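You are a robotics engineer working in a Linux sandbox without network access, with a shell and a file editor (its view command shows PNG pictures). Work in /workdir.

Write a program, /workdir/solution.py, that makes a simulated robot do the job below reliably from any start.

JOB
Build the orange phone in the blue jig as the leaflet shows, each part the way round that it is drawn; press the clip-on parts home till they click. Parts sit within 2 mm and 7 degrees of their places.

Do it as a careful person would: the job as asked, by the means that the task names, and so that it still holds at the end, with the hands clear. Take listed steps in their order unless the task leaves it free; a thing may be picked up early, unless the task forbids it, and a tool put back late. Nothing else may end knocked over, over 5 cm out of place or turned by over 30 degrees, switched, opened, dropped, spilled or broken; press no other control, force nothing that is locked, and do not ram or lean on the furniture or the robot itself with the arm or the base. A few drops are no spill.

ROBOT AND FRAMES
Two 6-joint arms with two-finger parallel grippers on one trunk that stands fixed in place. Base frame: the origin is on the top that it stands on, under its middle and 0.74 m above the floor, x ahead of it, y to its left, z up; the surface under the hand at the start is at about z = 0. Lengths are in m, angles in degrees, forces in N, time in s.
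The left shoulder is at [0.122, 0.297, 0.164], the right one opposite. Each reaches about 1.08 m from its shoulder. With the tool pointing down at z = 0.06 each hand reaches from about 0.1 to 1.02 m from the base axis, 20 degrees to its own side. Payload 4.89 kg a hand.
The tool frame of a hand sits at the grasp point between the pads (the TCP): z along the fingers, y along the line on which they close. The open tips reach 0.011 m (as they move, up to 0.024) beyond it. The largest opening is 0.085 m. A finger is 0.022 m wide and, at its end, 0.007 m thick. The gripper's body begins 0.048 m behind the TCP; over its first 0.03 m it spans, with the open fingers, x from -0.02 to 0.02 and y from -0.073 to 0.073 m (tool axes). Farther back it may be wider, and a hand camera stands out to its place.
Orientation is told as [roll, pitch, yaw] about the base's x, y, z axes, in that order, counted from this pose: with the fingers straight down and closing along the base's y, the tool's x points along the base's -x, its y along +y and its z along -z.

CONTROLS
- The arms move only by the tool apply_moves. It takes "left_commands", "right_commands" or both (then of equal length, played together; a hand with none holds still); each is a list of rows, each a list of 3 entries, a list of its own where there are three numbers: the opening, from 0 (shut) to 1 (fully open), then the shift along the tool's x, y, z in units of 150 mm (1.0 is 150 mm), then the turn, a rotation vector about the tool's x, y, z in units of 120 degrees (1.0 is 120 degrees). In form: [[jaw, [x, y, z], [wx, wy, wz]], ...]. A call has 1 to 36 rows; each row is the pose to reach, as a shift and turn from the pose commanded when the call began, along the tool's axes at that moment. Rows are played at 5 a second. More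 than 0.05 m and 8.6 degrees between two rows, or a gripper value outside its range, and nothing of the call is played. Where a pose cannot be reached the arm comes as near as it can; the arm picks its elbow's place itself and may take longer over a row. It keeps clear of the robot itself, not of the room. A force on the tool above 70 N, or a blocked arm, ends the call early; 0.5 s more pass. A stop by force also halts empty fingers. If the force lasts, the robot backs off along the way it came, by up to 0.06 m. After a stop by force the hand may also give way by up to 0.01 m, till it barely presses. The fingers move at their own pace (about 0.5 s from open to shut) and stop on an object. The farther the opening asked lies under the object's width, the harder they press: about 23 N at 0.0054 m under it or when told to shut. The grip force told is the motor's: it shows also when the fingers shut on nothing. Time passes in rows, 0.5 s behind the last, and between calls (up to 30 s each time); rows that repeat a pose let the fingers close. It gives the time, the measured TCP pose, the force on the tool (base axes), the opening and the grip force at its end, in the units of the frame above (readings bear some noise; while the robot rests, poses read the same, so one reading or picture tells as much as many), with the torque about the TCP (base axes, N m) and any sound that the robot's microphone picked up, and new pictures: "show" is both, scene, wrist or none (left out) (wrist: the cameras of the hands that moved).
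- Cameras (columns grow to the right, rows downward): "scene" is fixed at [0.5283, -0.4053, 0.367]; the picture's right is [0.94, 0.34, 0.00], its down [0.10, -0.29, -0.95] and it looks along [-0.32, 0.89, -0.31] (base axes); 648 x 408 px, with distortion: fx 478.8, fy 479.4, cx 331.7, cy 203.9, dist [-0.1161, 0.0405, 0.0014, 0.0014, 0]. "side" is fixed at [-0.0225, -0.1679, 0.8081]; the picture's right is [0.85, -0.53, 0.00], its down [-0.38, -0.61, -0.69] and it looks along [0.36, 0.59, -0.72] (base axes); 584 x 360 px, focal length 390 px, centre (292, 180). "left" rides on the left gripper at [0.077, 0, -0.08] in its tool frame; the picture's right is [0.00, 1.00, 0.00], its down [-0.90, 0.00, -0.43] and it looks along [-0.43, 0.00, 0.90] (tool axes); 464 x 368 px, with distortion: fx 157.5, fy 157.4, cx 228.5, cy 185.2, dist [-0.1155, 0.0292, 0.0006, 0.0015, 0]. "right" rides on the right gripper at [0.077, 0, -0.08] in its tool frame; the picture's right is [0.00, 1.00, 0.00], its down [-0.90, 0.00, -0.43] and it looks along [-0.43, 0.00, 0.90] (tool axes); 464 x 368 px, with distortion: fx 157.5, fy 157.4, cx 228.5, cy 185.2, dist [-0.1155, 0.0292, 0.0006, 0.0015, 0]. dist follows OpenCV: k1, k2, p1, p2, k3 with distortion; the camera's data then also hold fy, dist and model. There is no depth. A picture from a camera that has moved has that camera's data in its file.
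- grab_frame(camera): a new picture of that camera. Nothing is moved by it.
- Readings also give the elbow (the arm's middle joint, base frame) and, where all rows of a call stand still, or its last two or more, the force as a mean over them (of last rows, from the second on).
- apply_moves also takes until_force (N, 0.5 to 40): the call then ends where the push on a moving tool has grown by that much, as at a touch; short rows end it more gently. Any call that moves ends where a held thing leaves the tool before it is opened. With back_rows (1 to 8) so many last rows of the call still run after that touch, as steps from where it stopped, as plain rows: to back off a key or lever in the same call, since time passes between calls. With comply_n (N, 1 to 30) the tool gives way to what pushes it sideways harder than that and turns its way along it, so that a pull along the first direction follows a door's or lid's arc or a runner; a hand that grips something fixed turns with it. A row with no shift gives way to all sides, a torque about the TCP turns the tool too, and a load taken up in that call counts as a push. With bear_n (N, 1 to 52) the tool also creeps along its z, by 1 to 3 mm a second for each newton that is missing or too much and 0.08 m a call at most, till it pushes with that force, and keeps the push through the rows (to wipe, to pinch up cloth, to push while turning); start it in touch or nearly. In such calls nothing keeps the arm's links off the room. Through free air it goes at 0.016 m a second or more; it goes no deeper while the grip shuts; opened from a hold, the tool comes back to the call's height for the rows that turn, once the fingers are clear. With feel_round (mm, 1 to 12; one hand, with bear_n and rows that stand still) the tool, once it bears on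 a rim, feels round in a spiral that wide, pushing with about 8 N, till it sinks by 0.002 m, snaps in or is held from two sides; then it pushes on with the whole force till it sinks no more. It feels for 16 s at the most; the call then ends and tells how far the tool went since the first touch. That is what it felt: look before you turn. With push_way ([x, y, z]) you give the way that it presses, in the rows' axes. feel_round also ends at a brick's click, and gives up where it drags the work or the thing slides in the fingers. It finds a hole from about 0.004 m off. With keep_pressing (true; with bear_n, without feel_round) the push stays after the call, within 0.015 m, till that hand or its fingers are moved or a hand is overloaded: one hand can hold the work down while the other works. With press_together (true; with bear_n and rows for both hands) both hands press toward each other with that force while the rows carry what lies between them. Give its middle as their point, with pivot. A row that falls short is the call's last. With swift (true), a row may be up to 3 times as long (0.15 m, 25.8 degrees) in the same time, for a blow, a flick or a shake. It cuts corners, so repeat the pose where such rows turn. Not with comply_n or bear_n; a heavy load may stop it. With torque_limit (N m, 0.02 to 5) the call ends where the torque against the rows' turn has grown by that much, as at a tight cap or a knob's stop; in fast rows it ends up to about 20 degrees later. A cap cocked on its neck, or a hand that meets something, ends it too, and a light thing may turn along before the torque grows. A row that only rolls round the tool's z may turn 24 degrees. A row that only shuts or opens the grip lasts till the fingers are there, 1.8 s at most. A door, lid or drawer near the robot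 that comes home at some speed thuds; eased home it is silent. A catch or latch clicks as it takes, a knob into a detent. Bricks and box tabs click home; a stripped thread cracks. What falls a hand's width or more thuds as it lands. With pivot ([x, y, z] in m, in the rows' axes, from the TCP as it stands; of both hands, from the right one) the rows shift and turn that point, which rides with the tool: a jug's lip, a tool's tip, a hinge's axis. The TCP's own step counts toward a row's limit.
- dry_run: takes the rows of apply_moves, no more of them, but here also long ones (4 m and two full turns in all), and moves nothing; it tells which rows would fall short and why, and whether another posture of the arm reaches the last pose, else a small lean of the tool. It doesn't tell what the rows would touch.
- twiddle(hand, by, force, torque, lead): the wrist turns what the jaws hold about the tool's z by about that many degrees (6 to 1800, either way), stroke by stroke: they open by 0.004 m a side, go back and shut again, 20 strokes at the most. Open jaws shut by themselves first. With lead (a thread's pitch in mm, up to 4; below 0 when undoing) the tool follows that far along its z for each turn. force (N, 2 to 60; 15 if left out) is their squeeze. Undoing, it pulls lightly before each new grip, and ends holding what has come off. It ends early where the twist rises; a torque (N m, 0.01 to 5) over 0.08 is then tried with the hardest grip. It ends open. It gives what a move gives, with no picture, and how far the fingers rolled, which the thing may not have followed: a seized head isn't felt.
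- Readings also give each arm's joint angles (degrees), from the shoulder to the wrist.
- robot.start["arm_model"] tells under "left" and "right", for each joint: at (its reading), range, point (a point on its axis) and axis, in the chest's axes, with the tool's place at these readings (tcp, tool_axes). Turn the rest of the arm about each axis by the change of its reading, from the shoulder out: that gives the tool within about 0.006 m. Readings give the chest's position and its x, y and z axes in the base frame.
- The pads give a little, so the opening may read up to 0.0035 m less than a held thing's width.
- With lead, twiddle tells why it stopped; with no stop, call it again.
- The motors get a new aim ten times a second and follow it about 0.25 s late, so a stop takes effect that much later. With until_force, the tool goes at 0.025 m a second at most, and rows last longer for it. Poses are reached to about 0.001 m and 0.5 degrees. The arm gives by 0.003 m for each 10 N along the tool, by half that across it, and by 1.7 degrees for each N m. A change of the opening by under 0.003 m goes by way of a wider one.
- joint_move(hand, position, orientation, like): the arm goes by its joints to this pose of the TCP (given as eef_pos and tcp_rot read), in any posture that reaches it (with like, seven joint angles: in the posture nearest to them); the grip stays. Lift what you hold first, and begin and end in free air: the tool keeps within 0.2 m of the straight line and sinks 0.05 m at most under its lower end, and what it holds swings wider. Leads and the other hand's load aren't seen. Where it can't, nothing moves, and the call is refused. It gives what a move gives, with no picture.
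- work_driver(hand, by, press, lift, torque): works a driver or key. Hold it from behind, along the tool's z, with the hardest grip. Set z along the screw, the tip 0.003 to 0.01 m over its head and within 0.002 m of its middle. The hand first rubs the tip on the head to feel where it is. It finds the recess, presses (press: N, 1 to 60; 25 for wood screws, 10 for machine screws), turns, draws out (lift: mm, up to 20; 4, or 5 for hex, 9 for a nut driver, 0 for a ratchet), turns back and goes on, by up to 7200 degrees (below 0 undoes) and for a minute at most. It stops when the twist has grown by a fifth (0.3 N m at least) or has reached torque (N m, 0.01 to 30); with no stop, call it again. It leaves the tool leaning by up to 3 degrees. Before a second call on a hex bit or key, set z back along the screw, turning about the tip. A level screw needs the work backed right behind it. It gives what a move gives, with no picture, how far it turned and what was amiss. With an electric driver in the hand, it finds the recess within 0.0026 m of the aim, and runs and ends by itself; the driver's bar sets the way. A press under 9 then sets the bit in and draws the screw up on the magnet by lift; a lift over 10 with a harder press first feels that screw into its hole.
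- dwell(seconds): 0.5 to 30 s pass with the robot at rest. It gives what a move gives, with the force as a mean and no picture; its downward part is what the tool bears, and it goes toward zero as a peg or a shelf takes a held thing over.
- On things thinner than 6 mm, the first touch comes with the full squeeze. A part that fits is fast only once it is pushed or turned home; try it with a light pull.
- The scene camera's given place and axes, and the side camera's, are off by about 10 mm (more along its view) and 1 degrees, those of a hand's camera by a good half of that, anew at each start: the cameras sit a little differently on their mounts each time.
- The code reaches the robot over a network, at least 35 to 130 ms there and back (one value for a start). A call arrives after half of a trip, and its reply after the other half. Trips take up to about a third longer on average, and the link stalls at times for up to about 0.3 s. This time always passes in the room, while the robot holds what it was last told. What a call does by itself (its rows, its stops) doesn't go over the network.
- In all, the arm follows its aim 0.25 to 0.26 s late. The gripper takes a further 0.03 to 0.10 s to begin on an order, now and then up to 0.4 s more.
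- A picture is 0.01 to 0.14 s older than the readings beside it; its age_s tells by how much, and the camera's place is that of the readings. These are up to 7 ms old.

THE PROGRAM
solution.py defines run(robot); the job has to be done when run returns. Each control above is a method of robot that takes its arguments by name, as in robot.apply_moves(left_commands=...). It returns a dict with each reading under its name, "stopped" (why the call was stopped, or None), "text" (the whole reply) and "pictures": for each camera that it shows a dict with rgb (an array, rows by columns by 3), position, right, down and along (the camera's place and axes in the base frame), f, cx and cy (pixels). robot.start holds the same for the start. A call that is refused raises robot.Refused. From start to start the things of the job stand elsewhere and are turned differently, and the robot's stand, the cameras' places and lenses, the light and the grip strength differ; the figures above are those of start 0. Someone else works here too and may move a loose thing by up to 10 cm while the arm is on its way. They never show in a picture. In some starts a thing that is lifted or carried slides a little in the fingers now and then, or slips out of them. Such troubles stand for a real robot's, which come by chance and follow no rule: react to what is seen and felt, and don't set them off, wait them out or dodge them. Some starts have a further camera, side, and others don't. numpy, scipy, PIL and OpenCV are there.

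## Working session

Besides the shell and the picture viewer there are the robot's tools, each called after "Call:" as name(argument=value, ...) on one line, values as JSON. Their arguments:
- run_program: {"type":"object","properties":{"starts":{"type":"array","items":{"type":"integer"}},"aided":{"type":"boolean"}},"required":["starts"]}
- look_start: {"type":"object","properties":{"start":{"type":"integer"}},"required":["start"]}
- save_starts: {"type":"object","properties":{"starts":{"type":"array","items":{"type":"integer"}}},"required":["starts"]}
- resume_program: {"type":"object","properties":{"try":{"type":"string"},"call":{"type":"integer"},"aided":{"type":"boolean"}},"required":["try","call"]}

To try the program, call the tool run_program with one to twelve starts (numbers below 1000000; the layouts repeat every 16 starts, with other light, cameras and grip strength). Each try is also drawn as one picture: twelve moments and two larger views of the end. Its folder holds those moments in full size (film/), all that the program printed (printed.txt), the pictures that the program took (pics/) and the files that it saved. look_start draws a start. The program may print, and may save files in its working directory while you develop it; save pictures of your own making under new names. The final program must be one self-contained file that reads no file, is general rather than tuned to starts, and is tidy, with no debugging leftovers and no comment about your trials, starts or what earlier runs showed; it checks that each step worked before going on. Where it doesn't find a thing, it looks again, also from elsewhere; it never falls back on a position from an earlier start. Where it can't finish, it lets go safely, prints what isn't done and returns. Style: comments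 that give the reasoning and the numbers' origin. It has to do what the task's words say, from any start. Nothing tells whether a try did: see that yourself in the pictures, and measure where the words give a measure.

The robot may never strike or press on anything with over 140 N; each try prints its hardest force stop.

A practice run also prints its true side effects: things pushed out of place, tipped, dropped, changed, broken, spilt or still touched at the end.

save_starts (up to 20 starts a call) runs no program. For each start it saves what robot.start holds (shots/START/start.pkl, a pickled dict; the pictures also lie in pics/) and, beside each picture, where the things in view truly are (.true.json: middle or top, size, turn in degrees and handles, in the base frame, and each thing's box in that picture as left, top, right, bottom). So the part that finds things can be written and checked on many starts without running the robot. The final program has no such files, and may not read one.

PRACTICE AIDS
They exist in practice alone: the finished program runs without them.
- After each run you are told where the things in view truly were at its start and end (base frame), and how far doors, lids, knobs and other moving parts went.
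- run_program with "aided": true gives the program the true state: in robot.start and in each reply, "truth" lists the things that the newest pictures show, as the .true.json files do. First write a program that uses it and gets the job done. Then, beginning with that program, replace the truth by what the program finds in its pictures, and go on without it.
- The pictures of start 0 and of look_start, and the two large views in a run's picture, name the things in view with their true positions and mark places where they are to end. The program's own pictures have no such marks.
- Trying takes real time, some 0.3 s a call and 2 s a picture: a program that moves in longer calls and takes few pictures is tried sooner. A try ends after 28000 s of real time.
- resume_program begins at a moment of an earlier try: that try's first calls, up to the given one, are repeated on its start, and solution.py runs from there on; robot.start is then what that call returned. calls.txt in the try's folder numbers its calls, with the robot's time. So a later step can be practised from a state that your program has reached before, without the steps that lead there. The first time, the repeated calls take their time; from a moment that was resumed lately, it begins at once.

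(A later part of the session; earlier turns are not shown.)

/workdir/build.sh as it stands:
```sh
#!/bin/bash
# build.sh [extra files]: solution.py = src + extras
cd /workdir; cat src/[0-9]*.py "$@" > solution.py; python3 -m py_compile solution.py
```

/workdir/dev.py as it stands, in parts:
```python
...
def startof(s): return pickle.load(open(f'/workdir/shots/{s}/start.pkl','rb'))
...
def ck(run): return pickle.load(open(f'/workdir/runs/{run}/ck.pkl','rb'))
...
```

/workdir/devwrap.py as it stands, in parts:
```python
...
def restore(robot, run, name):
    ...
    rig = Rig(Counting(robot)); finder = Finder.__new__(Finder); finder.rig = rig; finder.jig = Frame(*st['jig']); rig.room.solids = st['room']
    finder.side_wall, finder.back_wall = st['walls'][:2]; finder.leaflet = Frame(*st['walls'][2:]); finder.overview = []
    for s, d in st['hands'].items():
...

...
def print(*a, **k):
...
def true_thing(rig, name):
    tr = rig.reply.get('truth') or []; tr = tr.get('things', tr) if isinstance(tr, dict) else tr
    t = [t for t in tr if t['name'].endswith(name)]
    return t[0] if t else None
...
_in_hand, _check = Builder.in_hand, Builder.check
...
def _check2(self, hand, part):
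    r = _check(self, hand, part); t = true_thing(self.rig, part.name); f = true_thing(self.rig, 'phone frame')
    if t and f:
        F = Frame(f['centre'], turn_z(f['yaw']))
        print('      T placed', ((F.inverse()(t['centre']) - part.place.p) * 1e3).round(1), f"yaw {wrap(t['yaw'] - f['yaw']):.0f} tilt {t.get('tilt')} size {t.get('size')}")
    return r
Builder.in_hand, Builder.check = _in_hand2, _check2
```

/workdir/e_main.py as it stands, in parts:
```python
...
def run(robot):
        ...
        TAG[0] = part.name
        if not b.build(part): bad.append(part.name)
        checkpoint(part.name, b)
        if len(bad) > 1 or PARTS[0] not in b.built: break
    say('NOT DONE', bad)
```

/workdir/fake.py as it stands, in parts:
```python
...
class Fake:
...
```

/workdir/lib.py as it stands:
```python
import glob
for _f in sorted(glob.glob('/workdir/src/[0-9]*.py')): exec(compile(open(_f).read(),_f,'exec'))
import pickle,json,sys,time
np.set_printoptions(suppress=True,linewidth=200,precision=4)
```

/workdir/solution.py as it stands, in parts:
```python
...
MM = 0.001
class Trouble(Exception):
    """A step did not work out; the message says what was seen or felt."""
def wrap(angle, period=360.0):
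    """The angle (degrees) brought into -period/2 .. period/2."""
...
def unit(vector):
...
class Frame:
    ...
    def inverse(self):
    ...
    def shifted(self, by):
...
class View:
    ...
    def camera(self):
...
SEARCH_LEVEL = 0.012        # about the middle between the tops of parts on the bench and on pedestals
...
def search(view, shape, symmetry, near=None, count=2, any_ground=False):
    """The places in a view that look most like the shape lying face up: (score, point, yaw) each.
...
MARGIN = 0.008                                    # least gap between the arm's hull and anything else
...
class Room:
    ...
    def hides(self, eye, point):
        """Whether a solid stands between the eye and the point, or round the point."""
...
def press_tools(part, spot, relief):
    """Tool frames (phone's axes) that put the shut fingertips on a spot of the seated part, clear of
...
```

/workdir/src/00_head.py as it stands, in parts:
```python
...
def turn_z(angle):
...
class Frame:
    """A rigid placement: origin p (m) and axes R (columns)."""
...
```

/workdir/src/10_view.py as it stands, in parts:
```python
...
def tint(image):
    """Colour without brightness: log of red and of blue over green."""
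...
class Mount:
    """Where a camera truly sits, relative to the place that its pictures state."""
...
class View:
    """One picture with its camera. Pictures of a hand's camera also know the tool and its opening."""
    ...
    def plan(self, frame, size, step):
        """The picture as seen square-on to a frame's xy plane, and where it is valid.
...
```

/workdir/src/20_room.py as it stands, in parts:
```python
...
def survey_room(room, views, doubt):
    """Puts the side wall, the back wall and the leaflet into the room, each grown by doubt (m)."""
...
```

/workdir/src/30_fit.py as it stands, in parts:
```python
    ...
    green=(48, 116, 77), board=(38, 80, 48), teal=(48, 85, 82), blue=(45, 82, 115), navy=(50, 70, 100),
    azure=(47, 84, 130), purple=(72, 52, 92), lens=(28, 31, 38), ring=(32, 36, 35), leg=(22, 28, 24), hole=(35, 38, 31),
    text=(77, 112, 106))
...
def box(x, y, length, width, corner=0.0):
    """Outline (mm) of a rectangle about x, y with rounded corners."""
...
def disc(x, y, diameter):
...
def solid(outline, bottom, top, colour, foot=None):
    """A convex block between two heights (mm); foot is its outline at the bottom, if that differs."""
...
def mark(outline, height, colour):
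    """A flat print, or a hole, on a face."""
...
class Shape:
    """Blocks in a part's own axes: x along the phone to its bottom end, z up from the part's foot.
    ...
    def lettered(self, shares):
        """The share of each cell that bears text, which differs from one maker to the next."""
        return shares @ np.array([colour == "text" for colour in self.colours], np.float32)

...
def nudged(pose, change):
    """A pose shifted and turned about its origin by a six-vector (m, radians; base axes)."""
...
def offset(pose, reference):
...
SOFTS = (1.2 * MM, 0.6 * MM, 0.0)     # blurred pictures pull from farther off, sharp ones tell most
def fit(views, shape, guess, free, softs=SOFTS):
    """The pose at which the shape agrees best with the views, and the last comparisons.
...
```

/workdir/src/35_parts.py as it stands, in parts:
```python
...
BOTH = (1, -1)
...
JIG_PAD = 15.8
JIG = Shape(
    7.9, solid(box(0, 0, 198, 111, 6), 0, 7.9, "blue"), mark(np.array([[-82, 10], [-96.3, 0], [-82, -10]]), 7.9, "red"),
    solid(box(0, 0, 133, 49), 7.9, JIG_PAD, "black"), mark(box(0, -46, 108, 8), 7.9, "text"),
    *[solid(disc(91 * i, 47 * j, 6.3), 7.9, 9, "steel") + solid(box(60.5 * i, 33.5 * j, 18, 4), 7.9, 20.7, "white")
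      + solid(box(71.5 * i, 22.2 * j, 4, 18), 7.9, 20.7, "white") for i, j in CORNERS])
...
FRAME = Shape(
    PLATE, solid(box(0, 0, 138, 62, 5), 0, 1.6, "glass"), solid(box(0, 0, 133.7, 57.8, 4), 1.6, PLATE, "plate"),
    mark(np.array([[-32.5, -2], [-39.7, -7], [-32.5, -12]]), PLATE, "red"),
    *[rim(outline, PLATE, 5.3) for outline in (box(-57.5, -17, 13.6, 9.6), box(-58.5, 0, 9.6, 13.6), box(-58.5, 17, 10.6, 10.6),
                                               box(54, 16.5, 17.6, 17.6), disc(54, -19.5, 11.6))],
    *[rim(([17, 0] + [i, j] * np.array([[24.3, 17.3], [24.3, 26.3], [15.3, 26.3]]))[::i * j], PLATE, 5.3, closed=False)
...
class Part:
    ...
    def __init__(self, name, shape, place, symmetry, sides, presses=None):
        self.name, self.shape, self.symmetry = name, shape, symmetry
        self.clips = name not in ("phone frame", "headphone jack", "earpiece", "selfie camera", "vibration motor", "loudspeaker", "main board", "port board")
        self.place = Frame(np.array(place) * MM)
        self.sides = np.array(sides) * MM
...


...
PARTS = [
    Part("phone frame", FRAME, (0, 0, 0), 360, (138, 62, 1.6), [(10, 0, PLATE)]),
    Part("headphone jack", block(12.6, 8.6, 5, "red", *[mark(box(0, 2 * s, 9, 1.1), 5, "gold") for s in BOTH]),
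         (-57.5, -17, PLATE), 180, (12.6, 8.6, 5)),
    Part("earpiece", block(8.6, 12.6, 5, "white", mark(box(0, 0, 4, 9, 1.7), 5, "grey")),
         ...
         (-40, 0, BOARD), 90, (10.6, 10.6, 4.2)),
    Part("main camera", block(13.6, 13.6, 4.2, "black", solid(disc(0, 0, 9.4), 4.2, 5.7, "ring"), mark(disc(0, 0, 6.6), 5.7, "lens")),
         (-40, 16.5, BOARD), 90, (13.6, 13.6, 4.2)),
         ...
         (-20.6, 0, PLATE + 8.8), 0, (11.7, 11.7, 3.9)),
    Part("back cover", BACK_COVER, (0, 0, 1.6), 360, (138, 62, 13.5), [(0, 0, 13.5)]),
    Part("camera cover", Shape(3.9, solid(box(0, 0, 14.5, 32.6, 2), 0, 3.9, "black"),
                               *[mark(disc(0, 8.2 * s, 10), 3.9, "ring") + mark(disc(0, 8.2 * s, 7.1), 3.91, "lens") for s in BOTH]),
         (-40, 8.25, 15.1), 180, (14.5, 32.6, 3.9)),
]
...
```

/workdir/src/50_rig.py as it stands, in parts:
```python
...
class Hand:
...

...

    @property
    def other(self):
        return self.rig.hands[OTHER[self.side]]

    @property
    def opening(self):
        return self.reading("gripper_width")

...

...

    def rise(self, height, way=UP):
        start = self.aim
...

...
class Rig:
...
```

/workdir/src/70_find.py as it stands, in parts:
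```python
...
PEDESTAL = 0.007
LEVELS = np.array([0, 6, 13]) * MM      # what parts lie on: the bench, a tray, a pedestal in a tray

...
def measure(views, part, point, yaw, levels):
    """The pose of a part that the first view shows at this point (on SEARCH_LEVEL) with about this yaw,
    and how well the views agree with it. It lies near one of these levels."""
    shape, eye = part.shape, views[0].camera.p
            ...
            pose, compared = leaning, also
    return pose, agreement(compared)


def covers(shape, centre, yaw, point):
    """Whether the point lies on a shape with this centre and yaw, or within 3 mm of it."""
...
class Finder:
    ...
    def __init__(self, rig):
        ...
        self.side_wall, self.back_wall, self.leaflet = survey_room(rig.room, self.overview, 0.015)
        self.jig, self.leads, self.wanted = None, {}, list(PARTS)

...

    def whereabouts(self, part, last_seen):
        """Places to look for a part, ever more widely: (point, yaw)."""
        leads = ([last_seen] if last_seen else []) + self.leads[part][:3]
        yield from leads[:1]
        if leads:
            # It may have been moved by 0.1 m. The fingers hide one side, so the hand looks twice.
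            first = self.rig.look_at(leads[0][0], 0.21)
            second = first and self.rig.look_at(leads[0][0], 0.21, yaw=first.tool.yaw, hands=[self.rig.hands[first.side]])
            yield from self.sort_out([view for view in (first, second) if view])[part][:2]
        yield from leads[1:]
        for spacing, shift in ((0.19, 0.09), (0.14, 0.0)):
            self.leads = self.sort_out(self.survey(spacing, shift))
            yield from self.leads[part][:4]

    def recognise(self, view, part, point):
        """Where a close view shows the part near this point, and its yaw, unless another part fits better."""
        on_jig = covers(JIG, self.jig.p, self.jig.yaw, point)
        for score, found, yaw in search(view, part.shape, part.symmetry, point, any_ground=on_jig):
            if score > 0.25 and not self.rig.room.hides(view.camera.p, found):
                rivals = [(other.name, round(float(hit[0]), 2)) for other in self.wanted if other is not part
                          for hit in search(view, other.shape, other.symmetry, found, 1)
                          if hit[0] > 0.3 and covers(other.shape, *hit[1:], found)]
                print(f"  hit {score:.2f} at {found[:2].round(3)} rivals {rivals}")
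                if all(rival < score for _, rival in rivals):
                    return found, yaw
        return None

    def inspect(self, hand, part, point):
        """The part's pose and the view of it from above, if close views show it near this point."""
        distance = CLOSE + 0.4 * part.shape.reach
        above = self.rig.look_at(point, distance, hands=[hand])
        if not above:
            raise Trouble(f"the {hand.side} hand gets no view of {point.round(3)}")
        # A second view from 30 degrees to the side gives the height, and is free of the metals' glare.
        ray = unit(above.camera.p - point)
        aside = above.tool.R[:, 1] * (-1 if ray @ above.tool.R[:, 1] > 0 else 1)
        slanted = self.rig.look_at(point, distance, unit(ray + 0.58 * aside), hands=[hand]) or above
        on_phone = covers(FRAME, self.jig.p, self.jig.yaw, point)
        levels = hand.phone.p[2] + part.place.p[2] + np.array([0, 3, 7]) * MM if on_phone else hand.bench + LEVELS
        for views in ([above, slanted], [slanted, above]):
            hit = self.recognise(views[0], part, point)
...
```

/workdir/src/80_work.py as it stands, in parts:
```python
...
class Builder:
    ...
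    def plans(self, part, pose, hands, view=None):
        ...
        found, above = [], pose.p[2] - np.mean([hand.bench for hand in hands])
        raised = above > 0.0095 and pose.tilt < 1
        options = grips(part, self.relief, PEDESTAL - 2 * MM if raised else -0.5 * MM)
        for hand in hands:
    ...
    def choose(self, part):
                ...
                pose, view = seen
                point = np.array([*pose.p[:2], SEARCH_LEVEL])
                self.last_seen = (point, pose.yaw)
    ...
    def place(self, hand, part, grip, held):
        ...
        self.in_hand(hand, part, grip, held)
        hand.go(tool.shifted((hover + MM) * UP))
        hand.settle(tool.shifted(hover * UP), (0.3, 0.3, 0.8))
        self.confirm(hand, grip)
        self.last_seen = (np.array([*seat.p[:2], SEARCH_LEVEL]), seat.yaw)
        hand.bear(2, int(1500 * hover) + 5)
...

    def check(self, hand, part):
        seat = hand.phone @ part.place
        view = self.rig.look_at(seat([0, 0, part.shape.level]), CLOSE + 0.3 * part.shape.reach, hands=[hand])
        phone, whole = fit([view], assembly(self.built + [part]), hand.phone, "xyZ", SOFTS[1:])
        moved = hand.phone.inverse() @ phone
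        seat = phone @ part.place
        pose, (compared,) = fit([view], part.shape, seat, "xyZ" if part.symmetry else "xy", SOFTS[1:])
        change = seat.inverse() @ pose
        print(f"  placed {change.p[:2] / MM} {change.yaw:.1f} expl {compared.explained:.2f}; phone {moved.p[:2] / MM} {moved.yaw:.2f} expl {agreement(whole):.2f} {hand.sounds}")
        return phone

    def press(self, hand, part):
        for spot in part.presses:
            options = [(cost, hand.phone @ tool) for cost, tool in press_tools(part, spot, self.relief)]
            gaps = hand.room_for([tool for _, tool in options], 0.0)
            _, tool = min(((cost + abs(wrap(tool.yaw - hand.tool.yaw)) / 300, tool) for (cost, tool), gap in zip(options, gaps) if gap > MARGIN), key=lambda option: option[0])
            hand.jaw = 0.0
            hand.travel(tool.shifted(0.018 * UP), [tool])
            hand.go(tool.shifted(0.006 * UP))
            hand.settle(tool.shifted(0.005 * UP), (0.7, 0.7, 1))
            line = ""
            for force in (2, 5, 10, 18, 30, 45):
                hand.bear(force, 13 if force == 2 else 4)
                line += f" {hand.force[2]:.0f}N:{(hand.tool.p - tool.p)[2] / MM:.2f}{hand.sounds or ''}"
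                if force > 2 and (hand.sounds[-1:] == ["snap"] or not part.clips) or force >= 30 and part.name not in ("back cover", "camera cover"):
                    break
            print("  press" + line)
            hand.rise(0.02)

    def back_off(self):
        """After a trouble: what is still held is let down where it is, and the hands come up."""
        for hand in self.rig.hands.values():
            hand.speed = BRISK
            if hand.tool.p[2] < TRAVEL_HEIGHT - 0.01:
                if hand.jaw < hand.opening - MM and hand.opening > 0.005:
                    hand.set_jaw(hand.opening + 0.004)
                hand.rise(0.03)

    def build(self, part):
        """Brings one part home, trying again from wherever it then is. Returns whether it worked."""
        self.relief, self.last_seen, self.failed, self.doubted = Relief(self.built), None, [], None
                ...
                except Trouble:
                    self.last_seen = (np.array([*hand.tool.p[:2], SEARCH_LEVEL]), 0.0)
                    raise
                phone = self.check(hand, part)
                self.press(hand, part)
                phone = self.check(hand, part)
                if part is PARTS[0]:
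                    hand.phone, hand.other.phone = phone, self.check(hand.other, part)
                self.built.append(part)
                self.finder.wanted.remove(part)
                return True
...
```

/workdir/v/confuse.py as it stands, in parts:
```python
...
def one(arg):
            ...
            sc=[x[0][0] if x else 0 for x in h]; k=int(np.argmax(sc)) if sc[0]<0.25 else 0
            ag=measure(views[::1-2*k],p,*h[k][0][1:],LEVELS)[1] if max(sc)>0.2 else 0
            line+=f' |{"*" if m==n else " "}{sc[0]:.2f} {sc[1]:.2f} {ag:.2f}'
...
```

View /workdir/v/a.png

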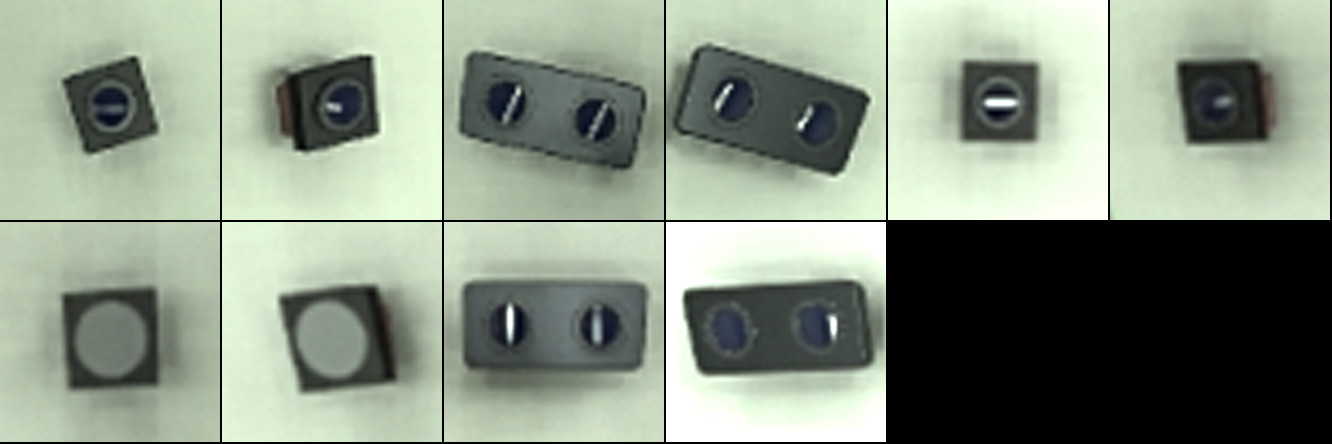

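```bash
cd /workdir
python3 - <<'E'
def sub(path, a, b, n=1):
    s=open(path).read(); assert s.count(a)>=1, (path,a); open(path,'w').write(s.replace(a,b) if n==0 else s.replace(a,b,n))
sub('src/30_fit.py','purple=(72, 52, 92), lens=(28, 31, 38),','purple=(72, 52, 92), slate=(48, 54, 52), lens=(32, 34, 48),')
sub('src/30_fit.py','''        """The share of each cell that bears text, which differs from one maker to the next."""
        return shares @ np.array([colour == "text" for colour in self.colours], np.float32)''','''        """The share of each cell that is not to be compared: text differs by maker, a lens by the lamp in it."""
        return shares @ np.isin(self.colours, ("text", "lens")).astype(np.float32)''')
sub('src/35_parts.py','''Shape(3.9, solid(box(0, 0, 14.5, 32.6, 2), 0, 3.9, "black"),
                               *[mark(disc(0, 8.2 * s, 10), 3.9, "ring") + mark(disc(0, 8.2 * s, 7.1), 3.91, "lens") for s in BOTH]),
         (-40, 8.25, 15.1)''','''Shape(3.9, solid(box(0, 0, 14.7, 32.6, 2), 0, 3.9, "slate"),
                               *[mark(disc(0, 8.2 * s, 8.6), 3.9, "ring") + mark(disc(0, 8.2 * s, 5.5), 3.91, "lens") for s in BOTH]),
         (-40, 8.25, 16)''')
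sub('src/35_parts.py','180, (14.5, 32.6, 3.9))','180, (14.7, 32.6, 3.9))')
sub('src/35_parts.py','BACK_COVER, (0, 0, 1.6)','BACK_COVER, (0, 0, 2.5)')
sub('src/35_parts.py','mark(disc(0, 0, 6.6), 5.7, "lens")','mark(disc(0, 0, 5.5), 5.7, "lens")')
sub('src/35_parts.py','"main board", "port board")\n','"main board", "port board", "battery", "fingerprint reader")\n        self.overhangs = "shield" not in name\n')

s=open('src/70_find.py').read()
i=s.index('    def whereabouts(self')
s=s[:i]+'''    def whereabouts(self, part, last_seen):
        """Places to look for a part, ever more widely: (point, yaw). Places known to hold another are left out."""
        def open_leads(leads):
            return (lead for lead in leads if not any(
                covers(other.shape, *self.known[other], lead[0]) for other in self.wanted if other is not part and other in self.known))

        leads = list(open_leads([lead for lead in (last_seen, self.known.get(part)) if lead] + self.leads[part][:4]))
        yield from leads[:1]
        yield from open_leads(leads[1:2] if not last_seen else [])
        if leads:
            # It may have been moved by 0.1 m. The fingers hide one side, so the hand looks twice.
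            first = self.rig.look_at(leads[0][0], 0.21)
            second = first and self.rig.look_at(leads[0][0], 0.21, yaw=first.tool.yaw, hands=[self.rig.hands[first.side]])
            yield from open_leads(self.sort_out([view for view in (first, second) if view])[part][:2])
        yield from open_leads(leads[1 if last_seen else 2:])
        for spacing, shift in ((0.19, 0.09), (0.14, 0.0)):
            self.leads = self.sort_out(self.survey(spacing, shift))
            yield from open_leads(self.leads[part][:4])

    def match(self, hand, views, part, point):
        """How well the part fits what two close views show near the point, and its pose there."""
        on_phone = covers(FRAME, self.jig.p, self.jig.yaw, point)
        levels = hand.phone.p[2] + part.place.p[2] + np.array([0, 3, 7]) * MM if on_phone else hand.bench + LEVELS
        on_jig, best = covers(JIG, self.jig.p, self.jig.yaw, point), (0.0, None)
        for pair in (views, views[::-1]):
            for score, found, yaw in search(pair[0], part.shape, part.symmetry, point, 1, on_jig):
                if score > 0.22 and best[0] < SURE and not self.rig.room.hides(pair[0].camera.p, found):
                    best = max(best, measure(pair, part, found, yaw, levels), key=lambda result: result[0])
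        return best

    def inspect(self, hand, part, point):
        """The part's pose and the view of it from above, if close views show it near this point."""
        distance = CLOSE + 0.4 * part.shape.reach
        above = self.rig.look_at(point, distance, hands=[hand])
        if not above:
            raise Trouble(f"the {hand.side} hand gets no view of {point.round(3)}")
        # A second view from 30 degrees to the side gives the height, and is free of the metals' glare.
        ray = unit(above.camera.p - point)
        aside = above.tool.R[:, 1] * (-1 if ray @ above.tool.R[:, 1] > 0 else 1)
        views = [above, self.rig.look_at(point, distance, unit(ray + 0.58 * aside), hands=[hand]) or above]
        agreed, pose = self.match(hand, views, part, point)
        print(f"  seen", pose and (pose.p / MM).round(1), pose and f"{pose.yaw:.1f} tilt {pose.tilt:.1f} agreed {agreed:.2f}")
        if agreed < DOUBTFUL:
            return None
        for other in self.wanted if agreed < SURE else []:
            better, there = self.match(hand, views, other, on_level(pose)) if other is not part else (0, None)
            if better > agreed and covers(other.shape, there.p, there.yaw, pose.p):
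                print(f"  that is the {other.name} {better:.2f}")
                self.known[other] = (on_level(there), there.yaw)
                return None
        return pose, above
'''
s=s.replace('''    return pose, agreement(compared)


def covers''','''    return agreement(compared), pose


def on_level(pose):
    return np.array([*pose.p[:2], SEARCH_LEVEL])


def covers''').replace('''    """The pose of a part that the first view shows at this point (on SEARCH_LEVEL) with about this yaw,
    and how well the views agree with it. It lies near one of these levels."""''','''    """How well the views agree with a part, and its pose. The first view shows it at this point (on
    SEARCH_LEVEL) with about this yaw, and it lies near one of these levels."""''')
s=s.replace('''LEVELS = np.array''','''DOUBTFUL, SURE = 0.3, 0.62              # a look-alike explains up to half of a close view, the right part more
LEVELS = np.array''').replace("self.jig, self.leads, self.wanted = None, {}, list(PARTS)","self.jig, self.leads, self.known, self.wanted = None, {}, {}, list(PARTS)")
open('src/70_find.py','w').write(s)
sub('devwrap.py','finder.overview = []','finder.overview = []; finder.known = {}')

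sub('src/80_work.py','raised = above > 0.0095 and pose.tilt < 1','raised = above > 0.0095 and pose.tilt < 1 and part.overhangs')
sub('src/80_work.py','else -0.5 * MM)','else -0.6 * MM)')
sub('src/80_work.py','point = np.array([*pose.p[:2], SEARCH_LEVEL])','point = on_level(pose)')
sub('src/80_work.py','(np.array([*seat.p[:2], SEARCH_LEVEL]), seat.yaw)','(on_level(seat), seat.yaw)')
sub('src/80_work.py','(np.array([*hand.tool.p[:2], SEARCH_LEVEL]), 0.0)','(on_level(hand.tool), 0.0)')
sub('src/80_work.py','''        hand.go(tool.shifted((hover + MM) * UP))
''','''        hand.lower(tool.shifted(hover * UP))
''')
sub('src/50_rig.py','''    def rise(self''','''    def lower(self, goal):
        """The last stretch down to a tool frame, slowly and ready to stop at a touch."""
        if self.rows([goal.shifted(0.005 * UP), goal], until_force=5):
            raise Trouble(f"the {self.side} hand met something {(self.tool.p - goal.p)[2] / MM:.0f} mm too early")

    def rise(self''')
s=open('src/80_work.py').read()
i=s.index('    def check(self'); j=s.index('    def back_off')
s=s[:i]+'''    def check(self, hand, part):
        """Looks whether the part lies in its place; returns where the phone shows."""
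        seat = hand.phone @ part.place
        view = self.rig.look_at(seat([0, 0, part.shape.level]), CLOSE + 0.3 * part.shape.reach, hands=[hand])
        if not view:
            return hand.phone
        phone, whole = fit([view], assembly(self.built + [part]), hand.phone, "xyZ", SOFTS[1:])
        moved = hand.phone.inverse() @ phone
        seat = phone @ part.place
        pose, (compared,) = fit([view], part.shape, seat, "xyZ" if part.symmetry else "xy", SOFTS[1:])
        change = seat.inverse() @ pose
        print(f"  placed {change.p[:2] / MM} {change.yaw:.1f} expl {compared.explained:.2f}; phone {moved.p[:2] / MM} {moved.yaw:.2f} expl {agreement(whole):.2f} {hand.sounds}")
        # Dark parts hardly show against the phone; for them the touch that follows has to tell.
        if compared.explained > 0.5 and (np.linalg.norm(change.p) > 1.5 * MM or abs(change.yaw) > 6) and not hand.clicked:
            raise Trouble(f"it lies {np.linalg.norm(change.p) / MM:.1f} mm and {abs(change.yaw):.0f} degrees off its place")
        return phone if np.linalg.norm(moved.p) < 2 * MM else hand.phone

    def press(self, hand, part):
        """Feels the part's height with the shut fingertips, and presses it till it is home."""
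        for spot in part.presses:
            options = [(cost + abs(wrap((hand.phone @ tool).yaw - hand.tool.yaw)) / 300, hand.phone @ tool)
                       for cost, tool in press_tools(part, spot, self.relief)]
            options = [option for option, gap in zip(options, hand.room_for([tool for _, tool in options], 0.0)) if gap > MARGIN / 2]
            _, tool = min(options, key=lambda option: option[0])
            hand.jaw = 0.0
            hand.travel(tool.shifted(0.018 * UP), [tool])
            hand.lower(tool.shifted(0.005 * UP))
            hand.settle(tool.shifted(0.005 * UP), (0.8, 0.8, 1.2))
            hand.bear(2, 13)
            line = ""
            for force in (5, 10, 18, 30):
                hand.bear(force, 4)
                proud = (hand.tool.p - tool.p)[2]
                line += f" {hand.force[2]:.0f}N:{proud / MM:.2f}{hand.sounds or ''}"
                home = hand.clicked and force >= 10 if part.clips else proud < MM
                if home or not -2 * MM < proud < 3.5 * MM:
                    break
            print("  press" + line)
            hand.rise(0.02)
            if not -1.4 * MM < proud < (1.5 if hand.clicked else 0.5 if part.clips else 1) * MM:
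                raise Trouble(f"its top feels {proud / MM:+.1f} mm off its height")

'''+s[j:]
s=s.replace('''                phone = self.check(hand, part)
                self.press(hand, part)
                phone = self.check(hand, part)
                if part is PARTS[0]:
                    hand.phone, hand.other.phone = phone, self.check(hand.other, part)
''','''                phone = self.check(hand, part)
                self.press(hand, part)
                # The frame has 0.5 mm of play in the jig, and one view measures it to about 0.3 mm.
                change = offset(phone, hand.phone) * (0.4 if self.built else 1)
                for each in self.rig.hands.values():
                    each.phone = nudged(each.phone, change)
''')
open('src/80_work.py','w').write(s)
sub('src/50_rig.py','''    @property
    def balls(self):''','''    @property
    def clicked(self):
        """Whether a clip has snapped in, and not popped out again."""
        return [sound for sound in self.sounds if sound in ("snap", "pop")][-1:] == ["snap"]

    @property
    def balls(self):''')
sub('e_main.py',"        if not b.build(part): bad.append(part.name)","""        try: ok = b.build(part)
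        except Exception:
            import traceback; print(traceback.format_exc()); ok = False; b.back_off()
        if not ok: bad.append(part.name)""")
sub('e_main.py',"len(bad) > 1","len(bad) > 2")
sub('v/confuse.py',"LEVELS)[1]","LEVELS)[0]")
sub('devwrap.py',"    r = _check(self, hand, part); t = true_thing(self.rig, part.name); f = true_thing(self.rig, 'phone frame')\n","    try: return _check(self, hand, part)\n    finally: _placed(self, part)\ndef _placed(self, part):\n    t = true_thing(self.rig, part.name); f = true_thing(self.rig, 'phone frame')\n")
sub('devwrap.py',""" size {t.get('size')}")
    return r
""","""")
""")
sub('devwrap.py',"t['name'].endswith(name)]","t['name'].endswith(name.replace('camera cover', 'bezel'))]")
E
python3 v/confuse.py 026_start1 026_start9; ./build.sh devwrap.py e_main.py; python3 -m pyflakes solution.py 2>/dev/null | head
```

```text
026_start1 selfie camer | 0.00 0.00 0.00 | 0.04 0.19 0.00 | 0.00 0.00 0.00 |*0.75 0.33 0.65
026_start1 main camera  | 0.56 0.59 0.38 |*0.80 0.48 0.85 | 0.00 0.21 0.25 | 0.00 0.00 0.00
026_start1 main camera  | 0.56 0.54 0.45 |*0.81 0.54 0.88 | 0.00 0.25 0.31 | 0.00 0.00 0.00
026_start1 camera cover | 0.17 0.49 0.33 | 0.46 0.44 0.37 |*0.63 0.63 0.73 | 0.00 0.00 0.00
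026_start1 camera cover | 0.00 0.00 0.00 | 0.00 0.00 0.00 |*0.00 0.00 0.00 | 0.00 0.00 0.00
026_start9 selfie camer | 0.00 0.00 0.00 | 0.02 0.06 0.00 | 0.00 0.00 0.00 |*0.73 0.46 0.70
026_start9 main camera  | 0.47 0.60 0.35 |*0.79 0.63 0.90 | 0.00 0.15 0.00 | 0.00 0.00 0.00
026_start9 loudspeaker  |*0.79 0.47 0.92 | 0.00 0.18 0.00 | 0.00 0.02 0.00 | 0.00 0.00 0.00
026_start9 main camera  | 0.56 0.43 0.34 |*0.79 0.43 0.87 | 0.00 0.22 0.34 | 0.00 0.00 0.00
026_start9 camera cover | 0.13 0.49 0.33 | 0.35 0.50 0.41 |*0.56 0.70 0.73 | 0.00 0.00 0.00
```

```bash
cd /workdir; cat > v/reach.py <<'E'
import sys; sys.path.insert(0,'/workdir')
from dev import *
from fake import Fake
L=pickle.load(open('/workdir/v/layouts.pkl','rb'))
def setup(s):
    rig=Rig(Fake(startof(s))); f=Finder(rig)
    try:
        c=ck(f'022_start{s}'); c=list(c.values())[-1]; rig.room.solids=c['room']; f.jig=Frame(*c['jig'])
    except Exception:
        survey_room(rig.room,f.overview,0.006)
        V=f.overview+[View(p,Mount()) for n,p in rig.reply['pictures'].items() if n=='side']
        best=None
        for v in V+[View(rig.reply['pictures']['scene'],Mount())]:
            im,ok=v.plan(Frame([0.3,0.2,0.008]),(100,400),0.003); t=tint(im); b=((t[...,1]>0.2)&(t[...,0]<-0.4)&ok).astype(np.float32)
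            sc=cv2.boxFilter(b,-1,(66,37)); i,j=np.unravel_index(sc.argmax(),sc.shape)
            if best is None or sc.max()>best[0]: best=(sc.max(),0.3+(i-49.5)*0.003,0.2+(j-199.5)*0.003)
        f.jig=Frame([best[1],best[2],0],turn_z(-90))
    for h in rig.hands.values(): h.phone=f.jig.shifted(JIG_PAD*MM*UP)
    return Builder(rig,f)
def one(s):
    cv2.setNumThreads(1); b=setup(s); line=f'{s} jig {b.finder.jig.p[:2].round(3)}:'
    for k,p in enumerate(PARTS):
        if p.name not in L[s]: continue
        c,yaw=L[s][p.name]; b.relief=Relief(PARTS[:k]); z=0.013 if c[2]>0.0125 else 0.006 if c[2]>0.007 and p.name=='card reader' else 0.0
        pl=b.plans(p,Frame([*c[:2],z],turn_z(yaw)),list(b.rig.hands.values()))
        if not pl: line+=f' [{p.name} NONE {c[:2]}]'
        else:
            g=pl[0][3]; best=min(x.short for x in grips(p,b.relief,-0.0006 if z<0.01 or not p.overhangs else 0.005) if x.depth>=g.depth-1e-6)
            if g.short>best+0.0012 or (abs(g.lean)>12 and p.name!='copper shield'): line+=f' [{p.name} c{g.closing} l{g.lean} short {g.short*1e3:.1f}]'
    return line
if __name__=='__main__':
    from multiprocessing import Pool
    print('\n'.join(Pool(2).map(one,range(16))))
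E
time python3 v/reach.py
```

```text
0 jig [0.329 0.435]: [card reader c180 l-22 short 1.4] [copper shield c180 l12 short 1.3]
1 jig [0.33  0.085]:
2 jig [ 0.33  -0.065]: [headphone jack c90 l-32 short 0.9] [copper shield c180 l12 short 1.3]
3 jig [ 0.33  -0.064]: [copper shield c180 l12 short 1.3]
4 jig [0.28  0.135]:
5 jig [0.28  0.135]:
6 jig [0.28  0.035]:
7 jig [0.344 0.346]: [headphone jack c180 l22 short 0.8] [main board c90 l-22 short 1.0] [copper shield c180 l12 short 1.3]
8 jig [ 0.332 -0.06 ]: [copper shield c180 l12 short 1.3]
9 jig [ 0.334 -0.066]:
10 jig [0.328 0.034]: [copper shield c180 l12 short 1.3]
11 jig [ 0.334 -0.068]: [headphone jack c0 l-22 short 0.8] [copper shield c180 l12 short 1.3]
12 jig [ 0.326 -0.062]: [copper shield c180 l12 short 1.3]
13 jig [0.32  0.181]: [main board c0 l-12 short 5.9] [main camera NONE [ 0.108 -0.003]]
14 jig [0.328 0.322]: [main board c90 l-22 short 1.0]
15 jig [ 0.337 -0.053]: [main camera c0 l-22 short 1.4] [copper shield c180 l12 short 1.3]
real	8m11.595s
user	16m9.480s
sys	0m0.509s
```

```bash
cd /workdir; ./build.sh devwrap.py e_main.py; tail -18 solution.py
```

```text
        print('      T placed', ((F.inverse()(t['centre']) - part.place.p) * 1e3).round(1), f"yaw {wrap(t['yaw'] - f['yaw']):.0f} tilt {t.get('tilt')}")
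Builder.in_hand, Builder.check = _in_hand2, _check2

RESUME = None
def run(robot):
    if RESUME: b = restore(robot, *RESUME)
    else:
        rig = Rig(Counting(robot)); finder = Finder(rig); TAG[0] = 'survey'; finder.start(); b = Builder(rig, finder); checkpoint('jig', b)
    bad = []
    for part in [p for p in PARTS if p not in b.built]:
        TAG[0] = part.name
        try: ok = b.build(part)
        except Exception:
            import traceback; print(traceback.format_exc()); ok = False; b.back_off()
        if not ok: bad.append(part.name)
        checkpoint(part.name, b)
        if len(bad) > 2 or PARTS[0] not in b.built: break
    say('NOT DONE', bad)
```

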